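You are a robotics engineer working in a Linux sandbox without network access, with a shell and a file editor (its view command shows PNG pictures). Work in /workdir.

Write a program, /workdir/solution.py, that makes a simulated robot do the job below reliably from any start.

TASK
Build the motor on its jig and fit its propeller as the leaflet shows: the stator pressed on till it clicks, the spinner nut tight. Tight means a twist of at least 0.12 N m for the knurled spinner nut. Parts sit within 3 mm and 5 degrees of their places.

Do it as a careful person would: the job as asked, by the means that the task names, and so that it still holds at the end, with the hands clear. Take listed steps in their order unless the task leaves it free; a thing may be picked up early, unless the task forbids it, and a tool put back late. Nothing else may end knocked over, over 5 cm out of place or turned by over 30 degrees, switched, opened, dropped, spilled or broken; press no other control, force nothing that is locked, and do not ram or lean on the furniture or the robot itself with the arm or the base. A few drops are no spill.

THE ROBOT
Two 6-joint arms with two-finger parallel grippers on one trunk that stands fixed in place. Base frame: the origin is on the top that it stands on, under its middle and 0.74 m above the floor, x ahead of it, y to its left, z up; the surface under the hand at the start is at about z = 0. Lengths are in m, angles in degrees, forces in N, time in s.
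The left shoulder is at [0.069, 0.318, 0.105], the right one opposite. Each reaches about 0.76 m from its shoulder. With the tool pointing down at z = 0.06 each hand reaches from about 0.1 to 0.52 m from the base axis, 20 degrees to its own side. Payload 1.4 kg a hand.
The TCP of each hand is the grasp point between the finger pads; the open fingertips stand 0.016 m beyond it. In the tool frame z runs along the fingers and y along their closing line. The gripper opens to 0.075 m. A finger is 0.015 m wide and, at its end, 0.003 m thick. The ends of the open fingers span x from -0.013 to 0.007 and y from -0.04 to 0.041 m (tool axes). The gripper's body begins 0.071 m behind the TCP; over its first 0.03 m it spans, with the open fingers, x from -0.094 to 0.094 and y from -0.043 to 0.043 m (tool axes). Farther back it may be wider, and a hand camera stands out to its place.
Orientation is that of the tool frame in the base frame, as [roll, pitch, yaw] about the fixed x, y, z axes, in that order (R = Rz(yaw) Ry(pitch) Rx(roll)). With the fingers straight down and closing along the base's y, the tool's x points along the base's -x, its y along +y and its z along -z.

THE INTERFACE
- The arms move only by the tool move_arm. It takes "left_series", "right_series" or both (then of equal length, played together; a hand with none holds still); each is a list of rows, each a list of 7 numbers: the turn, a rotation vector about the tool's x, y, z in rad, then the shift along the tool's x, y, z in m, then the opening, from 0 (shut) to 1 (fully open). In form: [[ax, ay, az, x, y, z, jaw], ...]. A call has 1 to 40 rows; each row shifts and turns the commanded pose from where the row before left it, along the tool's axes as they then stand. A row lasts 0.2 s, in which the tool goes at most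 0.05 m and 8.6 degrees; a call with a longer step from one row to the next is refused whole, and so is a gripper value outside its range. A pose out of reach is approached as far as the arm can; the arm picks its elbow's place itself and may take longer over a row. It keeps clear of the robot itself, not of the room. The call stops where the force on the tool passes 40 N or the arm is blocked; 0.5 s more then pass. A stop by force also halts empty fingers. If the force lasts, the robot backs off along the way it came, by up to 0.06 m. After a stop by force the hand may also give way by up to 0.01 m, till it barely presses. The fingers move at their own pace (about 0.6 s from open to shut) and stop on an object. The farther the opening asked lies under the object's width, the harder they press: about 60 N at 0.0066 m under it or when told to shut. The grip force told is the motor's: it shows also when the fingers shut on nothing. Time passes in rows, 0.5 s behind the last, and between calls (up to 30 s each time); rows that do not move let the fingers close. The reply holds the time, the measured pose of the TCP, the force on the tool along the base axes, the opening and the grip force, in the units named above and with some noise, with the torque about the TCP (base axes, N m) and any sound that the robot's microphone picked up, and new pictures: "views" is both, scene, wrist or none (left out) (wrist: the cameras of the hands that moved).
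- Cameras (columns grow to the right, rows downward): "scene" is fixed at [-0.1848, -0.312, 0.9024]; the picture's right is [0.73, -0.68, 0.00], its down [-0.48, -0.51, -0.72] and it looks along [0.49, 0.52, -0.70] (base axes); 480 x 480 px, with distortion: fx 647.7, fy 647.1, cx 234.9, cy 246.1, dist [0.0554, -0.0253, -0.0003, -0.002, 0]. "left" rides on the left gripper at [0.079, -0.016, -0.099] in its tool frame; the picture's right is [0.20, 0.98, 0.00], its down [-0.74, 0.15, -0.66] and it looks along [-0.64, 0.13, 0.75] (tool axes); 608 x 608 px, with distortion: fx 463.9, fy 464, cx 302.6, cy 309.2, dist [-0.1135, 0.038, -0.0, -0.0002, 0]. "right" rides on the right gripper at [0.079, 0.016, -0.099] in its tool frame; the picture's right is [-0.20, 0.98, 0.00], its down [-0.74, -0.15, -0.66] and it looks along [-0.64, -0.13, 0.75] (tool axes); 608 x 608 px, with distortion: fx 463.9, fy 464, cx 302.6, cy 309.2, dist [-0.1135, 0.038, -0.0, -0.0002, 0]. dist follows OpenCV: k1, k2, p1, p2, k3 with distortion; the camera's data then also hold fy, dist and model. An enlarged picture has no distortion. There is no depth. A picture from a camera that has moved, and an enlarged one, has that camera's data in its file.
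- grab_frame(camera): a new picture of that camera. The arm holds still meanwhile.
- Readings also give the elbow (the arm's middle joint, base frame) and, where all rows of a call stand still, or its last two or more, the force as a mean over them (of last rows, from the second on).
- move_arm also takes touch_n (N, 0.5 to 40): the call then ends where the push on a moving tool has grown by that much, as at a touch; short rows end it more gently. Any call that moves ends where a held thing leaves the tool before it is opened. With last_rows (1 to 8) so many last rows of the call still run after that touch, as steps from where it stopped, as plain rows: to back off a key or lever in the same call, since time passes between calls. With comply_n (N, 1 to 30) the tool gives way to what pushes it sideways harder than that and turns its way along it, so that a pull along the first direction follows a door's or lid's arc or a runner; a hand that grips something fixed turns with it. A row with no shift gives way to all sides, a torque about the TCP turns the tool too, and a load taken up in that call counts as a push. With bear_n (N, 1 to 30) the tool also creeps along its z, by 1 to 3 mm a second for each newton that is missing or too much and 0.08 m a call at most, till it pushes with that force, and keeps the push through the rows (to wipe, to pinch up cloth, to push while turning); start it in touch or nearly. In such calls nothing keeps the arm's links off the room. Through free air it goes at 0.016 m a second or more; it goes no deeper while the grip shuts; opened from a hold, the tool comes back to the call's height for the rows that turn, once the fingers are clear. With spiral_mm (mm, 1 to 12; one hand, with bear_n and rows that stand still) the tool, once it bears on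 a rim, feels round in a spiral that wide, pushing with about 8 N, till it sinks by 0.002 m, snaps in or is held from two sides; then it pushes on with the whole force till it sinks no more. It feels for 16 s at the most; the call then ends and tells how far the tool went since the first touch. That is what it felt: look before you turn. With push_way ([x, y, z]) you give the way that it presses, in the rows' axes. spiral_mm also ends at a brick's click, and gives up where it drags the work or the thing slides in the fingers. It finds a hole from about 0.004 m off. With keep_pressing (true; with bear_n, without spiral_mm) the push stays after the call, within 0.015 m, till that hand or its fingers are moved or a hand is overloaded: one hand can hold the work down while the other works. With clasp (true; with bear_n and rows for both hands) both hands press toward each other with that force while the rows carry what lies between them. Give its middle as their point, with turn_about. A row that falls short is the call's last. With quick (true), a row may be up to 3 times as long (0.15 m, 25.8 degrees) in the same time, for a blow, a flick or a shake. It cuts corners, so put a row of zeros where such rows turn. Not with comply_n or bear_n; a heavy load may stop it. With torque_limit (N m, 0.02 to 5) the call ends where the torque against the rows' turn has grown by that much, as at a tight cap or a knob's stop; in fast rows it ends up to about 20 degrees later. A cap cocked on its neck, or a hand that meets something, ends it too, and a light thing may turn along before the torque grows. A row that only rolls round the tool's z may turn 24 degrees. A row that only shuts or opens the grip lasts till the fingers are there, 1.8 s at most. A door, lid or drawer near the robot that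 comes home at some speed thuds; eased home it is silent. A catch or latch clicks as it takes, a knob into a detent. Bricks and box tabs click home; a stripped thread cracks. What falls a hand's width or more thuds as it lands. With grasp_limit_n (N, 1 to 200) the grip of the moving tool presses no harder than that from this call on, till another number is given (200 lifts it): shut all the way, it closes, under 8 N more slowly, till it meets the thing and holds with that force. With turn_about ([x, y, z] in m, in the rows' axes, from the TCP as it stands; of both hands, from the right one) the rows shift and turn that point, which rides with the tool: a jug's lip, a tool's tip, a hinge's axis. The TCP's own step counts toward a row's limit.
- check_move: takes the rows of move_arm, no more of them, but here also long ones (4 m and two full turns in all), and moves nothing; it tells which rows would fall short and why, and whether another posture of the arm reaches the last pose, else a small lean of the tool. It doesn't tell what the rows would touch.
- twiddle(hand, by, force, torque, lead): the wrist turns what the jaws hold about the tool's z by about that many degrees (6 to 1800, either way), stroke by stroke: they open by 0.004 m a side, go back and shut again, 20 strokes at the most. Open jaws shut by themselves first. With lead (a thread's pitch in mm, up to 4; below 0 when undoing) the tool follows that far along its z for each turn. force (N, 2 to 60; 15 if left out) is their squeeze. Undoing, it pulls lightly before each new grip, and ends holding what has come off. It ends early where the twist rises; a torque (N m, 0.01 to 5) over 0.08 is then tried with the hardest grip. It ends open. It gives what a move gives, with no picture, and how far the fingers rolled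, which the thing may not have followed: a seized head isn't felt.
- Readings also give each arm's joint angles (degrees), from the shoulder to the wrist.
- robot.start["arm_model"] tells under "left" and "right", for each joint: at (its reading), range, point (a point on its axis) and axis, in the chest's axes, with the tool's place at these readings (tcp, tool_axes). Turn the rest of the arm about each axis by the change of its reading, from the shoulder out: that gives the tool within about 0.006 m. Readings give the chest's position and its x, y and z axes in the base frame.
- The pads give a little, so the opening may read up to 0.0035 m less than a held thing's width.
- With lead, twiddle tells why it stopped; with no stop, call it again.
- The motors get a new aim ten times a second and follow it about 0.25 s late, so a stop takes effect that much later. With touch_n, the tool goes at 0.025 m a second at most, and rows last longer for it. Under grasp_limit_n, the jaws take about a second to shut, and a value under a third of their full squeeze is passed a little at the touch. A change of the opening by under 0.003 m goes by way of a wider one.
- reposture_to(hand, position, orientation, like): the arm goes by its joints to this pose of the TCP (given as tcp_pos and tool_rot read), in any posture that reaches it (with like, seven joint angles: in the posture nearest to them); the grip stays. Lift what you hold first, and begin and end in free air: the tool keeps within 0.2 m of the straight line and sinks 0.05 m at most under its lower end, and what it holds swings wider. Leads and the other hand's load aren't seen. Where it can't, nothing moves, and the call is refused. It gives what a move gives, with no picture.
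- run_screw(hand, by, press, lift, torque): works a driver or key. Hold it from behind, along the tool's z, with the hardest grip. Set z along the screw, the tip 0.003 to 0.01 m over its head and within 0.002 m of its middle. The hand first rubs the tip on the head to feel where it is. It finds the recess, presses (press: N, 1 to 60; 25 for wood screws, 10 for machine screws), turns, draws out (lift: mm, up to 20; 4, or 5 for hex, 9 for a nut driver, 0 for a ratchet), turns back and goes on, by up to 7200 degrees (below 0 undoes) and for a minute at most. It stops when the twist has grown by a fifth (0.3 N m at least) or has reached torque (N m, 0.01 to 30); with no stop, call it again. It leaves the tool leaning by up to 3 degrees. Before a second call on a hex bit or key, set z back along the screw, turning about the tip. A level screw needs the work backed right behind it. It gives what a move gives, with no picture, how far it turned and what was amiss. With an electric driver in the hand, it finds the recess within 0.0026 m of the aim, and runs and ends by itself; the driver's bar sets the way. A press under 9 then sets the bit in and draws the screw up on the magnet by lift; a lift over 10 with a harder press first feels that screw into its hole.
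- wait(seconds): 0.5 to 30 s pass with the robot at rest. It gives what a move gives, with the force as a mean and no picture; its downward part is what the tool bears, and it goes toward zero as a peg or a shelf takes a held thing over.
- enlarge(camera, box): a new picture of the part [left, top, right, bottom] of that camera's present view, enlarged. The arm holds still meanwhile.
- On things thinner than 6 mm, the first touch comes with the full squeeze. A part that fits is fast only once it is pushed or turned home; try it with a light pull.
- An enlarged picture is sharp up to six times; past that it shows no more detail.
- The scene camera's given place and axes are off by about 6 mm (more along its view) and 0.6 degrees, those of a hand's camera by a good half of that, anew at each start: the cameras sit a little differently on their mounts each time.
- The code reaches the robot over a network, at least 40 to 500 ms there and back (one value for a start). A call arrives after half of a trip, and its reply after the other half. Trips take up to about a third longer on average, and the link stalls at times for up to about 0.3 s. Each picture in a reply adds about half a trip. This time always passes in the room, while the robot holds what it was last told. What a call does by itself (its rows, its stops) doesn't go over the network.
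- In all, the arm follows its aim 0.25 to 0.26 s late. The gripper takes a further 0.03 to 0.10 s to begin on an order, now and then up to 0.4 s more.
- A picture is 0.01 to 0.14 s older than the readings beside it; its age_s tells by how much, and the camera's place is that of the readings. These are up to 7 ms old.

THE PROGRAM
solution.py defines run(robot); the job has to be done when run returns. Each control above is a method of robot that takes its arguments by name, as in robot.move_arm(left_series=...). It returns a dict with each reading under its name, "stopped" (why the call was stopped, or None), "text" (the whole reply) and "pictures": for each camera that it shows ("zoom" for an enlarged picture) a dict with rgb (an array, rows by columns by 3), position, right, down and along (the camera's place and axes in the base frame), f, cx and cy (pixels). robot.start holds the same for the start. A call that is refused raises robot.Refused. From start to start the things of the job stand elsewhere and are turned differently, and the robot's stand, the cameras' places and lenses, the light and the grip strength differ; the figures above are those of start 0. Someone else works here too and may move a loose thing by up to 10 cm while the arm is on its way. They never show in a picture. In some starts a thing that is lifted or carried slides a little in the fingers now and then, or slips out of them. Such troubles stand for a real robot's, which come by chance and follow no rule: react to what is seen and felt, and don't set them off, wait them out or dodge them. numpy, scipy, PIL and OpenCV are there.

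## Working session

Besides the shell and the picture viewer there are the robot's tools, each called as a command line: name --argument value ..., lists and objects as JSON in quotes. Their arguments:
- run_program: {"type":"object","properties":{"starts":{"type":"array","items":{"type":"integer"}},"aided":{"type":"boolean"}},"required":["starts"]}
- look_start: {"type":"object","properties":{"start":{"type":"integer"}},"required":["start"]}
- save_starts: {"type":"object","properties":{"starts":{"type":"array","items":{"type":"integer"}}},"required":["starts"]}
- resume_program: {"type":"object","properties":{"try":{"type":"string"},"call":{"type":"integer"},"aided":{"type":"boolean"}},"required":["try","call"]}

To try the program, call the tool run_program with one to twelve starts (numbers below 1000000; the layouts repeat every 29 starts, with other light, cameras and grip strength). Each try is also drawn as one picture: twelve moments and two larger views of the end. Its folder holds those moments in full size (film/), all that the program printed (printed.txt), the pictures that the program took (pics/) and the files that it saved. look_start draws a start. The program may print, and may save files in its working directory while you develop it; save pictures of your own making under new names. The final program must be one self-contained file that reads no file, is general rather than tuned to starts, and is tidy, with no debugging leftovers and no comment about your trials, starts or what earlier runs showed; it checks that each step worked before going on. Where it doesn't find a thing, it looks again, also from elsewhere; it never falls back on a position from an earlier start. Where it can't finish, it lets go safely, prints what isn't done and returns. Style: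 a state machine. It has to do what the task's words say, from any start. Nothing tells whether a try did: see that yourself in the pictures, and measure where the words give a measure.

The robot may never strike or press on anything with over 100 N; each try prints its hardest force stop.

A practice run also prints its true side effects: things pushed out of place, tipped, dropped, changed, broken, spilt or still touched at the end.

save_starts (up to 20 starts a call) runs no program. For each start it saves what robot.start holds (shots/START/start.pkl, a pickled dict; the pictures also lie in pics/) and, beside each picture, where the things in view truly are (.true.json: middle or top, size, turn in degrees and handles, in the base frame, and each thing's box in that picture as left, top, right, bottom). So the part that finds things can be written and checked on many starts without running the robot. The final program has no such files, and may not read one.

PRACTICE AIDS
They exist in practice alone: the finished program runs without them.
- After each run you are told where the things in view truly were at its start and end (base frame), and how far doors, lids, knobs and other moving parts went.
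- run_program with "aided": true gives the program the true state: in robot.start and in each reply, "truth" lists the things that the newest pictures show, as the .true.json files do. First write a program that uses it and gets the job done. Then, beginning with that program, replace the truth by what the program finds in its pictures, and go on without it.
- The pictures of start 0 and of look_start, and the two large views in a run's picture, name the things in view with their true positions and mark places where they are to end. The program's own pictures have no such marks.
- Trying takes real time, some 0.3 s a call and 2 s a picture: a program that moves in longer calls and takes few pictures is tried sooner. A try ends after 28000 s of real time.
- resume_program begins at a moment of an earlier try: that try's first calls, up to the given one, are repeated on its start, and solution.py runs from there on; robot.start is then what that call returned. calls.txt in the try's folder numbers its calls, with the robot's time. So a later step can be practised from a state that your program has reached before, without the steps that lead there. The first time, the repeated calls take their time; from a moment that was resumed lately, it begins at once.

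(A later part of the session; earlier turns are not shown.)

```bash
cd /workdir; grep NEARBLADE runs/043_*/out.txt | cut -c1-120 | head -20; for s in 92 93 94 95 96 97 98 100; do echo -n "$s: "; grep "nut turned" runs/043_start$s/out.txt | awk '{printf "%s%s ", $4, ($5=="True"?"!":"")}'; echo; done; n=$(grep -n "== SCREW" runs/043_start100/out.txt | head -1 | cut -d: -f1); sed -n "$((n-30)),\$p" runs/043_start100/out.txt | grep -v "route\|wedge\|motor \[" | cut -c1-170 | head -150
```

```text
92: 209.3 209.3 209.2 209.6 209.7 209.3 128.2 19.7 23.2 5.4! 0.7! 51.5 
93: 209.8 209.8 209.3 210.0 209.5 209.5 165.6 151.3 24.3 2.5! 0.6! 116.9 
94: 209.6 209.7 209.7 209.2 209.8 209.4 165.8 32.8 23.2 4.1! -0.5! 57.3 
95: 209.7 209.5 209.9 209.5 209.7 209.6 209.3 67.7 12.3 23.2 5.0! 2.3! 119.8 
96: 209.8 209.3 209.3 209.6 209.7 209.8 166.6 23.2 1.7! 0.4! 92.9 
97: 209.6 210.0 210.2 209.9 209.2 210.1 120.3 152.5 24.8 3.3! 1.0! 119.5 
98: 209.7 209.1 209.6 209.3 209.4 209.6 187.6 151.0 12.2 23.6 18.1! 1.2! 63.1 
100: 210.0 210.2 209.6 209.9 209.7 209.9 125.3 138.0 43.4 23.8 24.4 24.4 23.9 23.9 24.5 24.5 24.2 24.6 24.0 24.2 24.1 23.8 24.4 23.5 3.0! 0.4! 0.4! 108.0 
 539.1    closed [-1.2  0.3 21.9] w 20.3 51.0
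 540.5    #187 spinner nut [92.5 65.4 15.7] tilt [-1.  -0.2] yaw 0.0 sup 0.93 moved [-0.5  0.2  0.8]
 540.5 == FIT spinner nut
 546.7    #188 spinner nut [335.9  82.4 106.2] tilt [0.5 0.9] yaw 83.8 sup 0.89 moved [ 0.   0.  -0.2]
 546.7    #189 jig with the foot [336.   86.5  -1. ] tilt [ 0.1 -0.2] yaw 45.4 sup 0.78 moved [-0.3  3.4 -1.4]
 546.7    #190 rotor bell [335.7  86.1  35.6] tilt [ 0.2 -0. ] yaw 39.0 sup 0.81 moved [-0.1 -0.   0. ]
 546.7 REL spinner nut [ -2.6  -2.5 107.6] [1.1 0.5] yaw 38.3 hold [-0.7 -0.1 21.3] [4.  0.2] lag [-0.1 -0.4  0.5] F [-1.0, 0.8, -0.6]
 552.8    #191 spinner nut [336.6  86.7  92.6] tilt [ 0.1 -0.7] yaw 83.8 sup 0.9 moved [0. 0. 0.]
 552.8    #192 jig with the foot [335.5  84.7  -0.6] tilt [-0.1 -0.2] yaw 45.2 sup 0.78 moved [-0.5 -1.8  0.5]
 552.8    #193 rotor bell [335.2  84.4  36.1] tilt [ 0. -0.] yaw 38.8 sup 0.8 moved [0.  0.1 0.1]
 552.8 REL spinner nut [ 2.7  0.6 93.5] [-0.3 -0.5] yaw 38.6 hold [-0.7 -0.1 21.3] [4.3 0.1] lag [ 0.7  0.7 -1.2] F [3.2, -1.6, 2.5]
 557.4    #194 spinner nut [335.2  85.2  91. ] tilt [ 0.  -0.6] yaw 83.9 sup 0.9 moved [-0. -0.  0.]
 557.4    #195 jig with the foot [335.2  84.8  -0.9] tilt [-0.  -0.1] yaw 45.2 sup 0.78 moved [-0.3  0.1 -0.4]
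 557.4    #196 rotor bell [334.7  85.1  35.7] tilt [0.7 0.4] yaw 38.7 sup 0.8 moved [-0.2  0.5 -0.1]
 557.4 REL spinner nut [-0.3  0.  92.4] [-0.4 -0.4] yaw 38.7 hold [-0.7 -0.1 21.3] [4.4 0.1] lag [0.4 1.1 4.2] F [3.5, -2.0, 4.7]
 566.9    #197 spinner nut [333.6  83.4  92. ] tilt [-0.5  1.8] yaw -110.3 sup 0.9 moved [-0.  -0.   0.1]
 566.9    #198 jig with the foot [334.8  82.4   0.4] tilt [-0.2 -0. ] yaw 45.3 sup 0.82 moved [-0.5 -2.4  1.4]
 566.9    #199 rotor bell [334.7  82.5  37.1] tilt [-1.5  0.7] yaw 26.4 sup 0.76 moved [ 0.6 -0.2  0.1]
 566.9 REL spinner nut [ 0.3 -0.1 92. ] [1.1 1.5] yaw 24.4 hold [-0.7 -0.1 21.2] [ 4.8 -0.2] lag [-0.6 -0.7  0.5] F [0.2, -1.1, 1.6]
 569.9    #200 spinner nut [333.4  84.   92.7] tilt [-0.3  1.7] yaw -110.3 sup 0.9 moved [0. 0. 0.]
 569.9    #201 rotor bell [334.4  83.3  37.7] tilt [-1.3  0.6] yaw 26.4 sup 0.77 moved [-0.4  0.7  0.6]
 569.9    #202 rotor bell [334.4  83.3  37.7] tilt [-1.3  0.6] yaw 26.4 sup 0.77 moved [-0.3  0.7 -0. ]
 572.2    comes off False
 575.1 == CHECK spinner nut
 579.5    #203 jig with the foot [336.6  84.1   0.1] tilt [-0.2  0.1] yaw 45.6 sup 0.72 moved [ 1.8  1.7 -0.3]
 579.5    #204 rotor bell [336.3  84.3  36.7] tilt [-0.2  0.4] yaw 26.4 sup 0.64 moved [-0.3  0.  -0.1]
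 579.5    #205 spinner nut [335.8  84.8  88.3] tilt [-1.2  0.8] yaw 45.6 sup 0.63 moved [-0.3  0.   1.7]
 579.5    #206 spinner nut [335.7  84.8  91.8] tilt [-1.6  1.2] yaw 45.6 sup 0.87 moved [-0.4  0.1  0.1]
 579.5 == SCREW spinner nut
 585.7    #207 spinner nut [335.8  86.   90.8] tilt [-0.3 -0.9] yaw 45.6 sup 0.89 moved [ 0.1  1.2 -1. ]
 587.8    #208 spinner nut [335.6  86.5  91.2] tilt [-0.4 -0.9] yaw -0.0 sup 0.89 moved [-0.1  0.5  0.4]
 590.4    #209 spinner nut [335.8  86.7  90.3] tilt [-0.3 -0.6] yaw -0.0 sup 0.88 moved [ 0.2  0.2 -0.9]
 592.7    closed [ 0.3  1.2 24.4] w 20.1 50.9
 600.8    reply left  F [ 0.4 -3.3  5.8] T [0.0, 0.14, 0.06] roll -99.5
 603.0    nut turned 210.0 False total 195
 603.0 == SCREW spinner nut
 611.0    #210 spinner nut [336.1  86.6  90.3] tilt [-0.5 -0.7] yaw -0.0 sup 0.89 moved [ 0.3 -0.1 -0. ]
 613.3    closed [ 0.8  1.4 23.1] w 20.8 50.8
 621.5    reply left  F [ 1.7 -2.2  6.9] T [0.03, 0.17, 0.06] roll -100.4
 623.7    nut turned 210.2 False total 405
 623.7 == SCREW spinner nut
 634.2    #211 spinner nut [335.1  85.   90.5] tilt [-0.2 -0.8] yaw -0.0 sup 0.87 moved [-1.  -1.5  0.2]
 636.4    closed [ 2.7  1.3 23.3] w 20.5 50.8
 644.7    reply left  F [-2.6  0.3  4. ] T [0.07, 0.06, 0.1] roll -99.2
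 646.9    nut turned 209.6 False total 615
 646.9 == SCREW spinner nut
 657.8    #212 spinner nut [334.8  85.3  89.3] tilt [-0.2 -0.8] yaw -0.0 sup 0.89 moved [-0.2  0.2 -1.2]
 660.0    closed [ 0.4  0.8 22.8] w 20.4 50.4
 668.3    reply left  F [ 0.9 -2.2  8.7] T [0.03, 0.11, 0.09] roll -99.6
 670.6    nut turned 209.9 False total 825
 670.6 == SCREW spinner nut
 678.5    #213 spinner nut [336.1  86.5  89.5] tilt [-0.3 -0.8] yaw -0.0 sup 0.87 moved [1.2 1.2 0.2]
 680.9    closed [-0.5  0.2 23.4] w 21.0 51.2
 688.9    reply left  F [ 0.7 -2.   6.5] T [-0.02, 0.11, 0.11] roll -100.1
 691.2    nut turned 209.7 False total 1035
 691.2 == SCREW spinner nut
 703.4    #214 spinner nut [335.3  85.9  88.8] tilt [-0.2 -0.9] yaw -0.0 sup 0.88 moved [-0.8 -0.6 -0.7]
 705.7    closed [ 1.8 -0.5 22. ] w 20.3 51.4
 713.8    reply left  F [-1.4 -0.3  5.5] T [-0.02, 0.08, 0.05] roll -99.2
 716.0    nut turned 209.9 False total 1244
 716.0 == SCREW spinner nut
 722.1    #215 spinner nut [336.3  86.7  88.7] tilt [-1.  -0.6] yaw -0.0 sup 0.89 moved [ 1.   0.8 -0.1]
 723.5    closed [ 0.1  0.1 21.5] w 20.0 50.2
 729.4    reply left  F [ 1.9 -2.9  7.1] T [0.05, 0.06, 0.08] roll -58.9
 731.4    nut turned 125.3 False total 1454
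 731.4 == SCREW spinner nut
 731.4 == BRACE spinner nut
 736.1    #216 jig with the foot [337.3  84.9   0.7] tilt [-0.2  0.1] yaw 45.5 sup 0.73 moved [0.8 0.8 0.6]
 736.1    #217 rotor bell [337.2  85.4  37.2] tilt [-0.1  0.2] yaw 29.9 sup 0.74 moved [ 0.2  0.2 -0.1]
 736.1    #218 spinner nut [336.7  85.7  89.5] tilt [-0.9  0.2] yaw 45.5 sup 0.86 moved [-0.4  0.1  0.7]
 736.1    blades [336.3  86.3  74.5] [-1.   1.7] 12.6 sup 0.65
 742.3    #219 spinner nut [336.3  86.1  88.2] tilt [-0.9 -0.5] yaw 45.6 sup 0.88 moved [-0.4  0.4 -1.3]
 744.3    #220 spinner nut [335.2  86.1  88.3] tilt [-0.8 -0.9] yaw -0.0 sup 0.88 moved [-1.1  0.   0.1]
 752.8    #221 spinner nut [335.1  85.2  88.2] tilt [-0.9 -0.9] yaw -0.0 sup 0.88 moved [-0.1 -1.  -0. ]
 755.0    closed [ 0.4 -0.7 22.1] w 20.2 50.6
 762.4    reply left  F [ 3.3 -3.7  5.2] T [0.0, 0.1, 0.02] roll -64.2
 764.5    nut turned 138.0 False total 1579
 769.0    #222 jig with the foot [337.4  84.4   1. ] tilt [ 0.  -0.2] yaw 45.4 sup 0.59 moved [ 0.1 -0.5  0.3]
 769.0    #223 rotor bell [337.7  84.7  37.2] tilt [-0.4  0.2] yaw 54.3 sup 0.58 moved [ 0.2  0.  -0.2]
 769.0    #224 spinner nut [336.8  85.1  90. ] tilt [-1.   0.2] yaw 45.4 sup 0.85 moved [-0.5  0.3  2.2]
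 769.0    blades [336.8  85.2  74.8] [-0.8  2.2] 98.3 sup 0.7
 774.3    #225 spinner nut [336.   85.5  88.9] tilt [-1.5  0.4] yaw 45.4 sup 0.86 moved [-0.7  0.3 -1.1]
 776.4    #226 spinner nut [334.8  84.6  88.6] tilt [-1.5  0.2] yaw 0.0 sup 0.87 moved [-1.2 -0.9 -0.3]
 777.9    #227 spinner nut [334.6  84.4  89. ] tilt [-1.8  0.2] yaw 0.0 sup 0.85 moved [-0.2 -0.2  0.5]
 780.3    closed [ 0.5 -0.  21.9] w 20.4 51.3
 784.0    reply left  F [ 2.6 -2.2  3.7] T [0.01, 0.01, 0.06] roll -20.3
 785.8    nut turned 43.4 False total 1579
 789.0    #228 jig with the foot [337.1  84.9   0.4] tilt [-0.1  0.1] yaw 45.6 sup 0.73 moved [-0.3  0.5 -0.6]
 789.0    #229 rotor bell [337.2  84.8  36.8] tilt [-0.3 -0.1] yaw 76.7 sup 0.68 moved [-0.1 -0.5  0.2]
 789.0    #230 spinner nut [336.6  85.   89.3] tilt [-0.9  0.2] yaw 45.6 sup 0.84 moved [-0.3  0.3  1.3]
 789.0    blades [335.8  85.1  74.8] [0.6 1.6] 60.5 sup 0.58
 812.1 == TIGHTEN spinner nut
 816.9    #236 spinner nut [337.5  89.2  86.7] tilt [0.5 1.1] yaw 45.6 sup 0.94 moved [ 0.9  4.2 -2.5]
 819.2    #237 spinner nut [337.1  88.8  86.8] tilt [0.5 1.1] yaw -0.0 sup 0.92 moved [-0.4 -0.4  0. ]
 821.6    #238 spinner nut [336.3  88.5  87.1] tilt [0.6 1.1] yaw -0.0 sup 0.95 moved [-0.8 -0.2  0.3]
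 823.9    closed [-3.3  0.2 22.5] w 20.7 50.7
 828.0    reply left  F [-4.   1.8  2.5] T [0.01, -0.03, 0.03] roll 59.3
 830.1    nut turned 23.8 False total 1579
 830.1 == TIGHTEN spinner nut
 834.0    #239 spinner nut [336.3  88.   87.1] tilt [0.7 1.5] yaw -0.0 sup 0.93 moved [-0.  -0.6  0. ]
 836.2    closed [-3.6 -0.2 23.9] w 20.3 51.2
 840.8    reply left  F [-4.4  2.   2.3] T [0.05, -0.05, 0.02] roll 59.3
 842.9    nut turned 24.4 False total 1579
 842.9 == TIGHTEN spinner nut
 846.7    #240 spinner nut [336.2  87.7  87.1] tilt [0.8 1.3] yaw -0.0 sup 0.94 moved [-0.1 -0.2 -0.1]
 849.0    closed [-3.3 -0.2 24.1] w 20.3 51.3
 853.5    reply left  F [-4.7  1.9  2.2] T [0.12, -0.12, 0.05] roll 59.5
 855.5    nut turned 24.4 False total 1579
 855.5 == TIGHTEN spinner nut
 863.1    #241 spinner nut [336.4  87.7  86.9] tilt [0.5 1.3] yaw -0.0 sup 0.96 moved [ 0.2 -0.  -0.1]
 865.4    closed [-5.  -0.1 21.7] w 20.4 50.6
 869.6    reply left  F [-5.3  2.5  0. ] T [0.01, 0.0, 0.1] roll 60.6
 871.5    nut turned 23.9 False total 1579
 871.5 == TIGHTEN spinner nut
 879.0    #242 spinner nut [336.2  87.7  86.8] tilt [0.5 1.3] yaw -0.0 sup 0.95 moved [-0.2 -0.  -0.1]
 881.2    closed [-3.9 -0.6 22.5] w 20.4 51.2
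 885.3    reply left  F [-2.8  1.9  1.6] T [0.0, -0.01, 0.03] roll 60.0
 887.3    nut turned 23.9 False total 1579
 887.3 == TIGHTEN spinner nut
 891.6    #243 spinner nut [335.7  88.3  86.8] tilt [0.5 1.4] yaw -0.0 sup 0.94 moved [-0.5  0.6 -0. ]
 893.8    closed [-3.7  0.1 24.2] w 20.8 51.3
 898.1    reply left  F [-2.9  1.5  1.9] T [0.03, 0.0, 0.03] roll 59.4
 900.1    nut turned 24.5 False total 1579
 900.1 == TIGHTEN spinner nut
 908.3    #244 spinner nut [336.2  88.4  86.5] tilt [0.8 1.5] yaw -0.0 sup 0.96 moved [ 0.5  0.1 -0.3]
 910.5    closed [-4.8 -0.2 22.4] w 20.3 51.2
 914.6    reply left  F [-2.4  1.2  1. ] T [-0.01, -0.01, 0.05] roll 59.7
 916.4    nut turned 24.5 False total 1579
 916.4 == TIGHTEN spinner nut
 920.5    #245 spinner nut [335.9  88.3  86.8] tilt [0.7 1.6] yaw -0.0 sup 0.95 moved [-0.3 -0.2  0.4]
 922.7    closed [-3.  -0.3 23.9] w 20.8 51.1
 927.0    reply left  F [-3.1  2.4  2.7] T [-0.05, 0.01, 0.03] roll 60.0
 929.0    nut turned 24.2 False total 1579
 929.0 == TIGHTEN spinner nut
 937.0    #246 spinner nut [336.   88.4  86.6] tilt [0.9 1.5] yaw -0.0 sup 0.95 moved [ 0.2  0.1 -0.2]
 939.3    closed [-3.8 -0.7 22.7] w 19.9 51.2
 943.6    reply left  F [-5.6  1.9  1.3] T [0.06, -0.15, 0.0] roll 59.7
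 945.6    nut turned 24.6 False total 1579
 945.6 == TIGHTEN spinner nut
 953.8    #247 spinner nut [336.3  88.2  86.3] tilt [1.  1.6] yaw -0.0 sup 0.95 moved [ 0.3 -0.2 -0.3]
 956.0    closed [-4.6 -0.2 22.3] w 20.7 51.5
 960.1    reply left  F [-3.7  2.7  1.8] T [-0.04, -0.05, 0.06] roll 60.4
 962.2    nut turned 24.0 False total 1579
 962.2 == TIGHTEN spinner nut
 971.0    #248 spinner nut [336.1  88.1  86.5] tilt [0.8 1.5] yaw -0.0 sup 0.94 moved [-0.3 -0.   0.2]
 973.5    closed [-4.6 -0.4 20.6] w 20.3 51.0
 978.0    reply left  F [-3.3  2.2  1.9] T [-0.02, 0.01, 0.07] roll 60.4
 980.0    nut turned 24.2 False total 1579
 980.0 == TIGHTEN spinner nut
 987.4    #249 spinner nut [336.3  88.1  86.4] tilt [0.7 1.3] yaw -0.0 sup 0.95 moved [ 0.3  0.  -0.1]
```

```bash
cd /workdir; for p in "97 did.not.close" "97 held.thing.left" "93 too.near" "100 did.not.close"; do set -- $p; echo "------ $1"; n=$(grep -n "$2" runs/043_start$1/out.txt | head -1 | cut -d: -f1); sed -n $((n-10)),$((n+14))p runs/043_start$1/out.txt | cut -c1-210; done
```

```text
------ 97
 393.6    #86 bearing [366.2  60.7  16.5] tilt [-0.1 -0.1] yaw 0.0 sup 0.96 moved [-2.3 -2.5  2. ]
 393.6    grasp by right direct True roll 41 lean 9 skew 9 slope 0 strip 1.591280381198805
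 393.6 == GRASP bearing
 393.6    route right 2 stops to [366.3  58.3  55.2] crowd 0.0 slack 4.2
 400.1    #87 bearing [365.4  62.7  16.3] tilt [-0.2 -0.7] yaw -0.0 sup 0.97 moved [-0.8  2.  -0.2]
 402.0    #88 bearing [365.3  62.9  16.4] tilt [-0.2 -0.8] yaw 0.0 sup 0.98 moved [-0.1  0.1  0.1]
 408.8    #89 bearing [367.   60.9  16.6] tilt [-0.3 -0.7] yaw -0.0 sup 0.97 moved [ 1.7 -2.   0.2]
 411.9    #90 bearing [367.4  60.8  16.6] tilt [-0.3 -0.7] yaw 0.0 sup 0.98 moved [ 0.3 -0.1 -0. ]
 413.9    closed [-0.4  0.6 17.5] w 17.9 56.4
 422.6    #91 bearing [367.3  60.9  16.3] tilt [-0.2 -0.6] yaw 0.0 sup 0.97 moved [-0.7  0.1 -0.3]
 424.6 !! TROUBLE GRASP the fingers did not close on the bearing 
 424.6 == RECOVER bearing
 427.7 == FIND bearing
 427.7 == INSPECT bearing
 427.7    grasp by left direct False roll -51 lean 0 skew 0 slope 0 strip 1.591280381198805
 427.7    route right 2 stops to [ 309.8 -393.   293.4] crowd 0.0 slack 2.9
 434.7    route left 0 stops to [343.4  61.  134.6] crowd 0.0 slack 3.8
 438.5    #92 about left [34. 22.  0. 76. 76. 88. 57.] leaflet True nut[ 400 -309]0.37/0 stat[160 -25]0.75/1 prop[ 396 -423]0.59/1 bell[ 171 -141]0.78/0 nut[ 171 -500]0.49/1 wash[369  10]0.83/0 bear[369  63]0.7
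 438.5    #93 bearing [367.6  62.1  13. ] tilt [-0.2 -0.2] yaw 0.0 sup 0.98 moved [-1.  -0.4  1.9]
 438.5    grasp by left direct False roll -52 lean 0 skew 0 slope 0 strip 1.568479913996184
 438.5 == GRASP bearing
 438.5    route left 2 stops to [367.6  62.1  51. ] crowd 0.0 slack 8.2
 446.9    #94 bearing [366.2  60.9  13.5] tilt [ 0.  -0.4] yaw 0.0 sup 0.99 moved [-1.4 -1.3  0.5]
 448.9    #95 bearing [366.   60.7  13.4] tilt [ 0.1 -0.4] yaw 0.0 sup 0.98 moved [-0.2 -0.2 -0.1]
 455.4    #96 bearing [366.2  60.1  13.8] tilt [-0.2 -0.4] yaw -0.0 sup 0.98 moved [ 0.1 -0.6  0.4]
------ 97
 438.5 == GRASP bearing
 438.5    route left 2 stops to [367.6  62.1  51. ] crowd 0.0 slack 8.2
 446.9    #94 bearing [366.2  60.9  13.5] tilt [ 0.  -0.4] yaw 0.0 sup 0.99 moved [-1.4 -1.3  0.5]
 448.9    #95 bearing [366.   60.7  13.4] tilt [ 0.1 -0.4] yaw 0.0 sup 0.98 moved [-0.2 -0.2 -0.1]
 455.4    #96 bearing [366.2  60.1  13.8] tilt [-0.2 -0.4] yaw -0.0 sup 0.98 moved [ 0.1 -0.6  0.4]
 457.4    closed [-1.5  0.1 17.8] w 17.7 56.8
 458.8    #97 bearing [365.2  61.8  27.3] tilt [-0.3 -0.8] yaw -0.0 sup 0.94 moved [0.  0.9 0. ]
 458.8 == RELAY bearing
 458.8    route left 2 stops to [239.8  20.6  92.8] crowd 0.0 slack 7.0
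 463.6    #98 bearing [239.5  20.9  75.2] tilt [0.4 0.2] yaw 33.1 sup 0.91 moved [ 0. -0. -0.]
 466.4    reply left stopped in row 1 (left hand): the held thing left the tool; the commanded pose is now the measured one F [-0.1  0.7 -0.4] T [-0.03, 0.02, -0.01] roll 0.6
 466.4 !! TROUBLE RELAY the left arm was stopped: stopped in row 1 (left hand): the held thing left the tool; the commanded pose is now the measured one 
 466.4 == RECOVER bearing
 469.8 == FIND bearing
 469.8    route left 0 stops to [185.7  96.  230.3] crowd 0.0 slack 3.2
 472.8    #99 about left [ 60. -10.   0.  88.  82.  90.   0.] leaflet True nut[ 400 -309]0.37/0 stat[160 -25]0.75/1 prop[ 396 -423]0.59/1 bell[ 171 -141]0.78/0 nut[ 171 -500]0.49/1 wash[369  10]0.83/0 bear[240 
 472.8 == FIND bearing
 472.8 == INSPECT bearing
 472.8    grasp by right direct True roll 0 lean 0 skew 0 slope 0 strip None
 472.8    route left 0 stops to [303.  395.7 287.8] crowd 0.0 slack 2.9
 478.1    route right 0 stops to [210.6  15.7 128. ] crowd 0.0 slack 3.6
 482.5    #100 about right [57. 18.  0. 83. 75. 88. 60.] leaflet True nut[ 400 -309]0.37/0 stat[160 -25]0.75/1 prop[ 396 -423]0.59/1 bell[ 171 -141]0.78/0 nut[ 171 -500]0.49/1 wash[369  10]0.83/0 bear[241  21]0
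 482.5    #101 bearing [242.6  20.4   2. ] tilt [-0.4 -0.3] yaw 0.0 sup 0.88 moved [ 1.8 -0.2 -3.7]
 482.5    grasp by right direct True roll 0 lean 0 skew 0 slope 0 strip None
 482.5 == GRASP bearing
------ 93
 100.9 == INSPECT motor foot
 100.9    grasp by right direct True roll -90 lean 0 skew 1 slope 0 strip 
 100.9    route left 0 stops to [297.5 392.3 282.9] crowd 0.0 slack 2.9
 113.7    route right 0 stops to [ 74.5  90.6 113.5] crowd 0.0 slack 3.7
 119.7    #16 about right [87. 28.  0. 71. 73. 87. -8.] leaflet True stat[133 -25]0.73/0 bell[ 253 -237]0.73/0 wash[323  62]0.81/0 nut[ 352 -212]0.72/1 prop[ 342 -371]0.63/2 bear[310 222]0.69/0 bear[312 118]0.7
 119.7    #17 motor foot [ 13.8 121.7   7.4] tilt [ 0.4 -1.3] yaw 69.0 sup 0.87 moved [-2.   7.4  5.7]
 119.7    grasp by right direct True roll -100 lean 0 skew 1 slope 0 strip 
 119.7 == GRASP motor foot
 119.7    route right 2 stops to [ 13.9 121.4  67.4] crowd 6.43 slack 2.9
 131.4    reply right right hand out of reach, approached as far as the arm can: row 2 (row 2: the arm would meet the robot's body; short by 0.019 m and 2.0 degrees) F [ 4.8 -4.5  1.7] T [0.34, 0.78, 0.53] roll
 131.4 !! TROUBLE GRASP the right arm has come too near to the robot itself 
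 131.4 == RECOVER motor foot
 135.2 == FIND motor foot
 135.2 == INSPECT motor foot
 135.2    grasp by left direct False roll 110 lean -6 skew 6 slope 0 strip 
 135.2    route right 0 stops to [ 311.5 -389.9  293. ] crowd 0.72 slack 2.9
 143.4    route left 0 stops to [  7.7 152.2 134.9] crowd 0.0 slack 3.6
 148.4    #18 about left [ 96. -31.   0. 124.  74.  87.  49.] leaflet True stat[133 -25]0.73/0 bell[ 253 -237]0.73/0 wash[323  62]0.81/0 nut[ 352 -212]0.72/1 prop[ 342 -371]0.63/2 bear[310 222]0.69/0 bear[312 1
 148.4    #19 motor foot [ 13.6 112.7   1.3] tilt [0.1 0.2] yaw 68.7 sup 0.91 moved [-0.3  0.5  0.8]
 148.4    grasp by right direct True roll 70 lean 15 skew 15 slope 0 strip 
 148.4 == GRASP motor foot
 148.4    route left 0 stops to [297.5 392.3 282.9] crowd 0.0 slack 2.9
 159.8    route right 2 stops to [ 17.6 111.8  62.3] crowd 0.26 slack 3.0
 168.4    #20 motor foot [ 16.5 121.6   7.2] tilt [-8.6 -3.9] yaw 70.0 sup 0.36 moved [2.9 8.9 5.8]
 168.4    #21 motor foot [ 14.3 122.4   8.9] tilt [ 0.5 -1.4] yaw 68.8 sup 0.81 moved [0.6 9.7 7.5]
------ 100
 252.9    grasp by left direct True roll 58 lean 3 skew 3 slope 0 strip 0.8139253838383458
 252.9    route left 0 stops to [481.6 215.7 124. ] crowd 0.0 slack 3.8
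 257.4    #70 about left [12. 38.  0. 53. 77. 89. -2.] leaflet True stat[319 222]0.72/1 nut[270 -79]0.37/0 bell[390 170]0.79/0 prop[ 187 -157]0.57/2 nut[95 61]0.70/1 wash[479 171]0.92/0 bear[513 210]0.79/0
 257.4    #71 bearing [511.7 209.7  14.6] tilt [-0.  -0.3] yaw 0.0 sup 0.97 moved [-1.6  0.   2.3]
 257.4    grasp by left direct True roll 58 lean 3 skew 3 slope 0 strip 0.8084732859625847
 257.4 == GRASP bearing
 257.4    route left 2 stops to [511.1 209.1  52.8] crowd 0.0 slack 3.7
 265.0    #72 bearing [511.4 209.7  13.6] tilt [-0.1 -0.4] yaw 0.0 sup 0.98 moved [-0.3 -0.  -1. ]
 267.0    #73 bearing [511.3 207.8  14.3] tilt [-0.2 -0.4] yaw -0.0 sup 0.98 moved [-0.  -1.9  0.7]
 270.6    #74 bearing [511.  208.   14.2] tilt [-0.1 -0.3] yaw -0.0 sup 0.98 moved [-0.4  0.1 -0.1]
 272.9 !! TROUBLE GRASP the fingers did not close on the bearing 
 272.9 == RECOVER bearing
 276.2 == FIND bearing
 276.2 == INSPECT bearing
 276.2    grasp by left direct True roll -114 lean 0 skew 0 slope 0 strip 0.8084732859625847
 276.2    route left 0 stops to [483.9 203.3 125.9] crowd 0.0 slack 8.6
 279.0    #75 about left [ 8. 34.  0. 61. 74. 88. 55.] leaflet True stat[319 222]0.72/1 nut[270 -79]0.37/0 bell[390 170]0.79/0 prop[ 187 -157]0.57/2 nut[95 61]0.70/1 wash[479 171]0.92/0 bear[512 211]0.65/0
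 279.0    #76 bearing [510.9 209.7  15.2] tilt [-0.3 -0.4] yaw -0.0 sup 0.98 moved [-0.9 -1.   2.5]
 279.0    grasp by left direct True roll -116 lean 0 skew 0 slope 0 strip 0.787341035804268
 279.0 == GRASP bearing
 279.0    route left 2 stops to [510.9 209.7  53.2] crowd 0.0 slack 4.3
 289.6    #77 bearing [510.  207.9  13.7] tilt [-0.3 -0.5] yaw -0.0 sup 0.99 moved [-1.  -1.8 -1.5]
 291.6    #78 bearing [510.1 206.8  14. ] tilt [-0.4 -0.5] yaw -0.0 sup 0.98 moved [ 0.1 -1.1  0.3]
 292.9    #79 bearing [510.  207.3  14.7] tilt [-0.4 -0.6] yaw -0.0 sup 0.98 moved [-0.1  0.5  0.7]
 295.4    closed [ 0.5 -0.5 17.6] w 17.4 51.5
```

```bash
cd /workdir; ls; wc -l src/*.py xg.py; ls runs | tail -20; cat mk.sh
```

```text
__pycache__
dev.py
dv.py
e1.py
e10.py
e11.py
e12.py
e13.py
e14.py
e15.py
e16.py
e17.py
e18.py
e19.py
e2.py
e20.py
e21.py
e22.py
e23.py
e24.py
e3.py
e4.py
e5.py
e6.py
e7.py
e8.py
e9.py
ed.py
kin_test.py
m.png
mk.sh
mont.py
old
p1.py
p2.py
p3.py
p4.py
p5.py
p6.py
p7.py
pics
runs
shots
solution.py
src
start0
t1.py
t10.py
t11.py
t12.py
t13.py
t14.py
t15.py
t16.py
t17.py
t18.py
t19.py
t2.py
t20.py
t21.py
t22.py
t23.py
t24.py
t25.py
t26.py
t27.py
t28.py
t3.py
t30.py
t31.py
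t32.py
t33.py
t34.py
t35.py
t36.py
t37.py
t38.py
t39.py
t4.py
t40.py
t41.py
t42.py
t43.py
t44.py
t45.py
t46.py
t47.py
t48.py
t49.py
t5.py
t50.py
t51.py
t52.py
t53.py
t54.py
t55.py
t56.py
t57.py
t58.py
t59.py
t6.py
t60.py
t61.py
t62.py
t63.py
t64.py
t7.py
t8.py
t9.py
v
xd.py
xe.py
xg.py
xl.py
xlib.py
xn.py
xp.py
xt.py
   148 src/a_geom.py
   454 src/b_vision.py
   245 src/c_shapes.py
   299 src/d_arm.py
   164 src/e_bench.py
   355 src/f_plan.py
   842 src/g_job.py
   110 xg.py
  2617 total
041_start81
041_start82
041_start83
041_start84
042_start108
042_start109
042_start79
042_start86
042_start88
042_start89
042_start90
042_start91
043_start100
043_start92
043_start93
043_start94
043_start95
043_start96
043_start97
043_start98
#!/bin/bash
cd /workdir; cat src/[a-g]_*.py "$@" > solution.py; python3 -m py_compile solution.py; python3 -m pyflakes solution.py 2>/dev/null | head; wc -l solution.py
```

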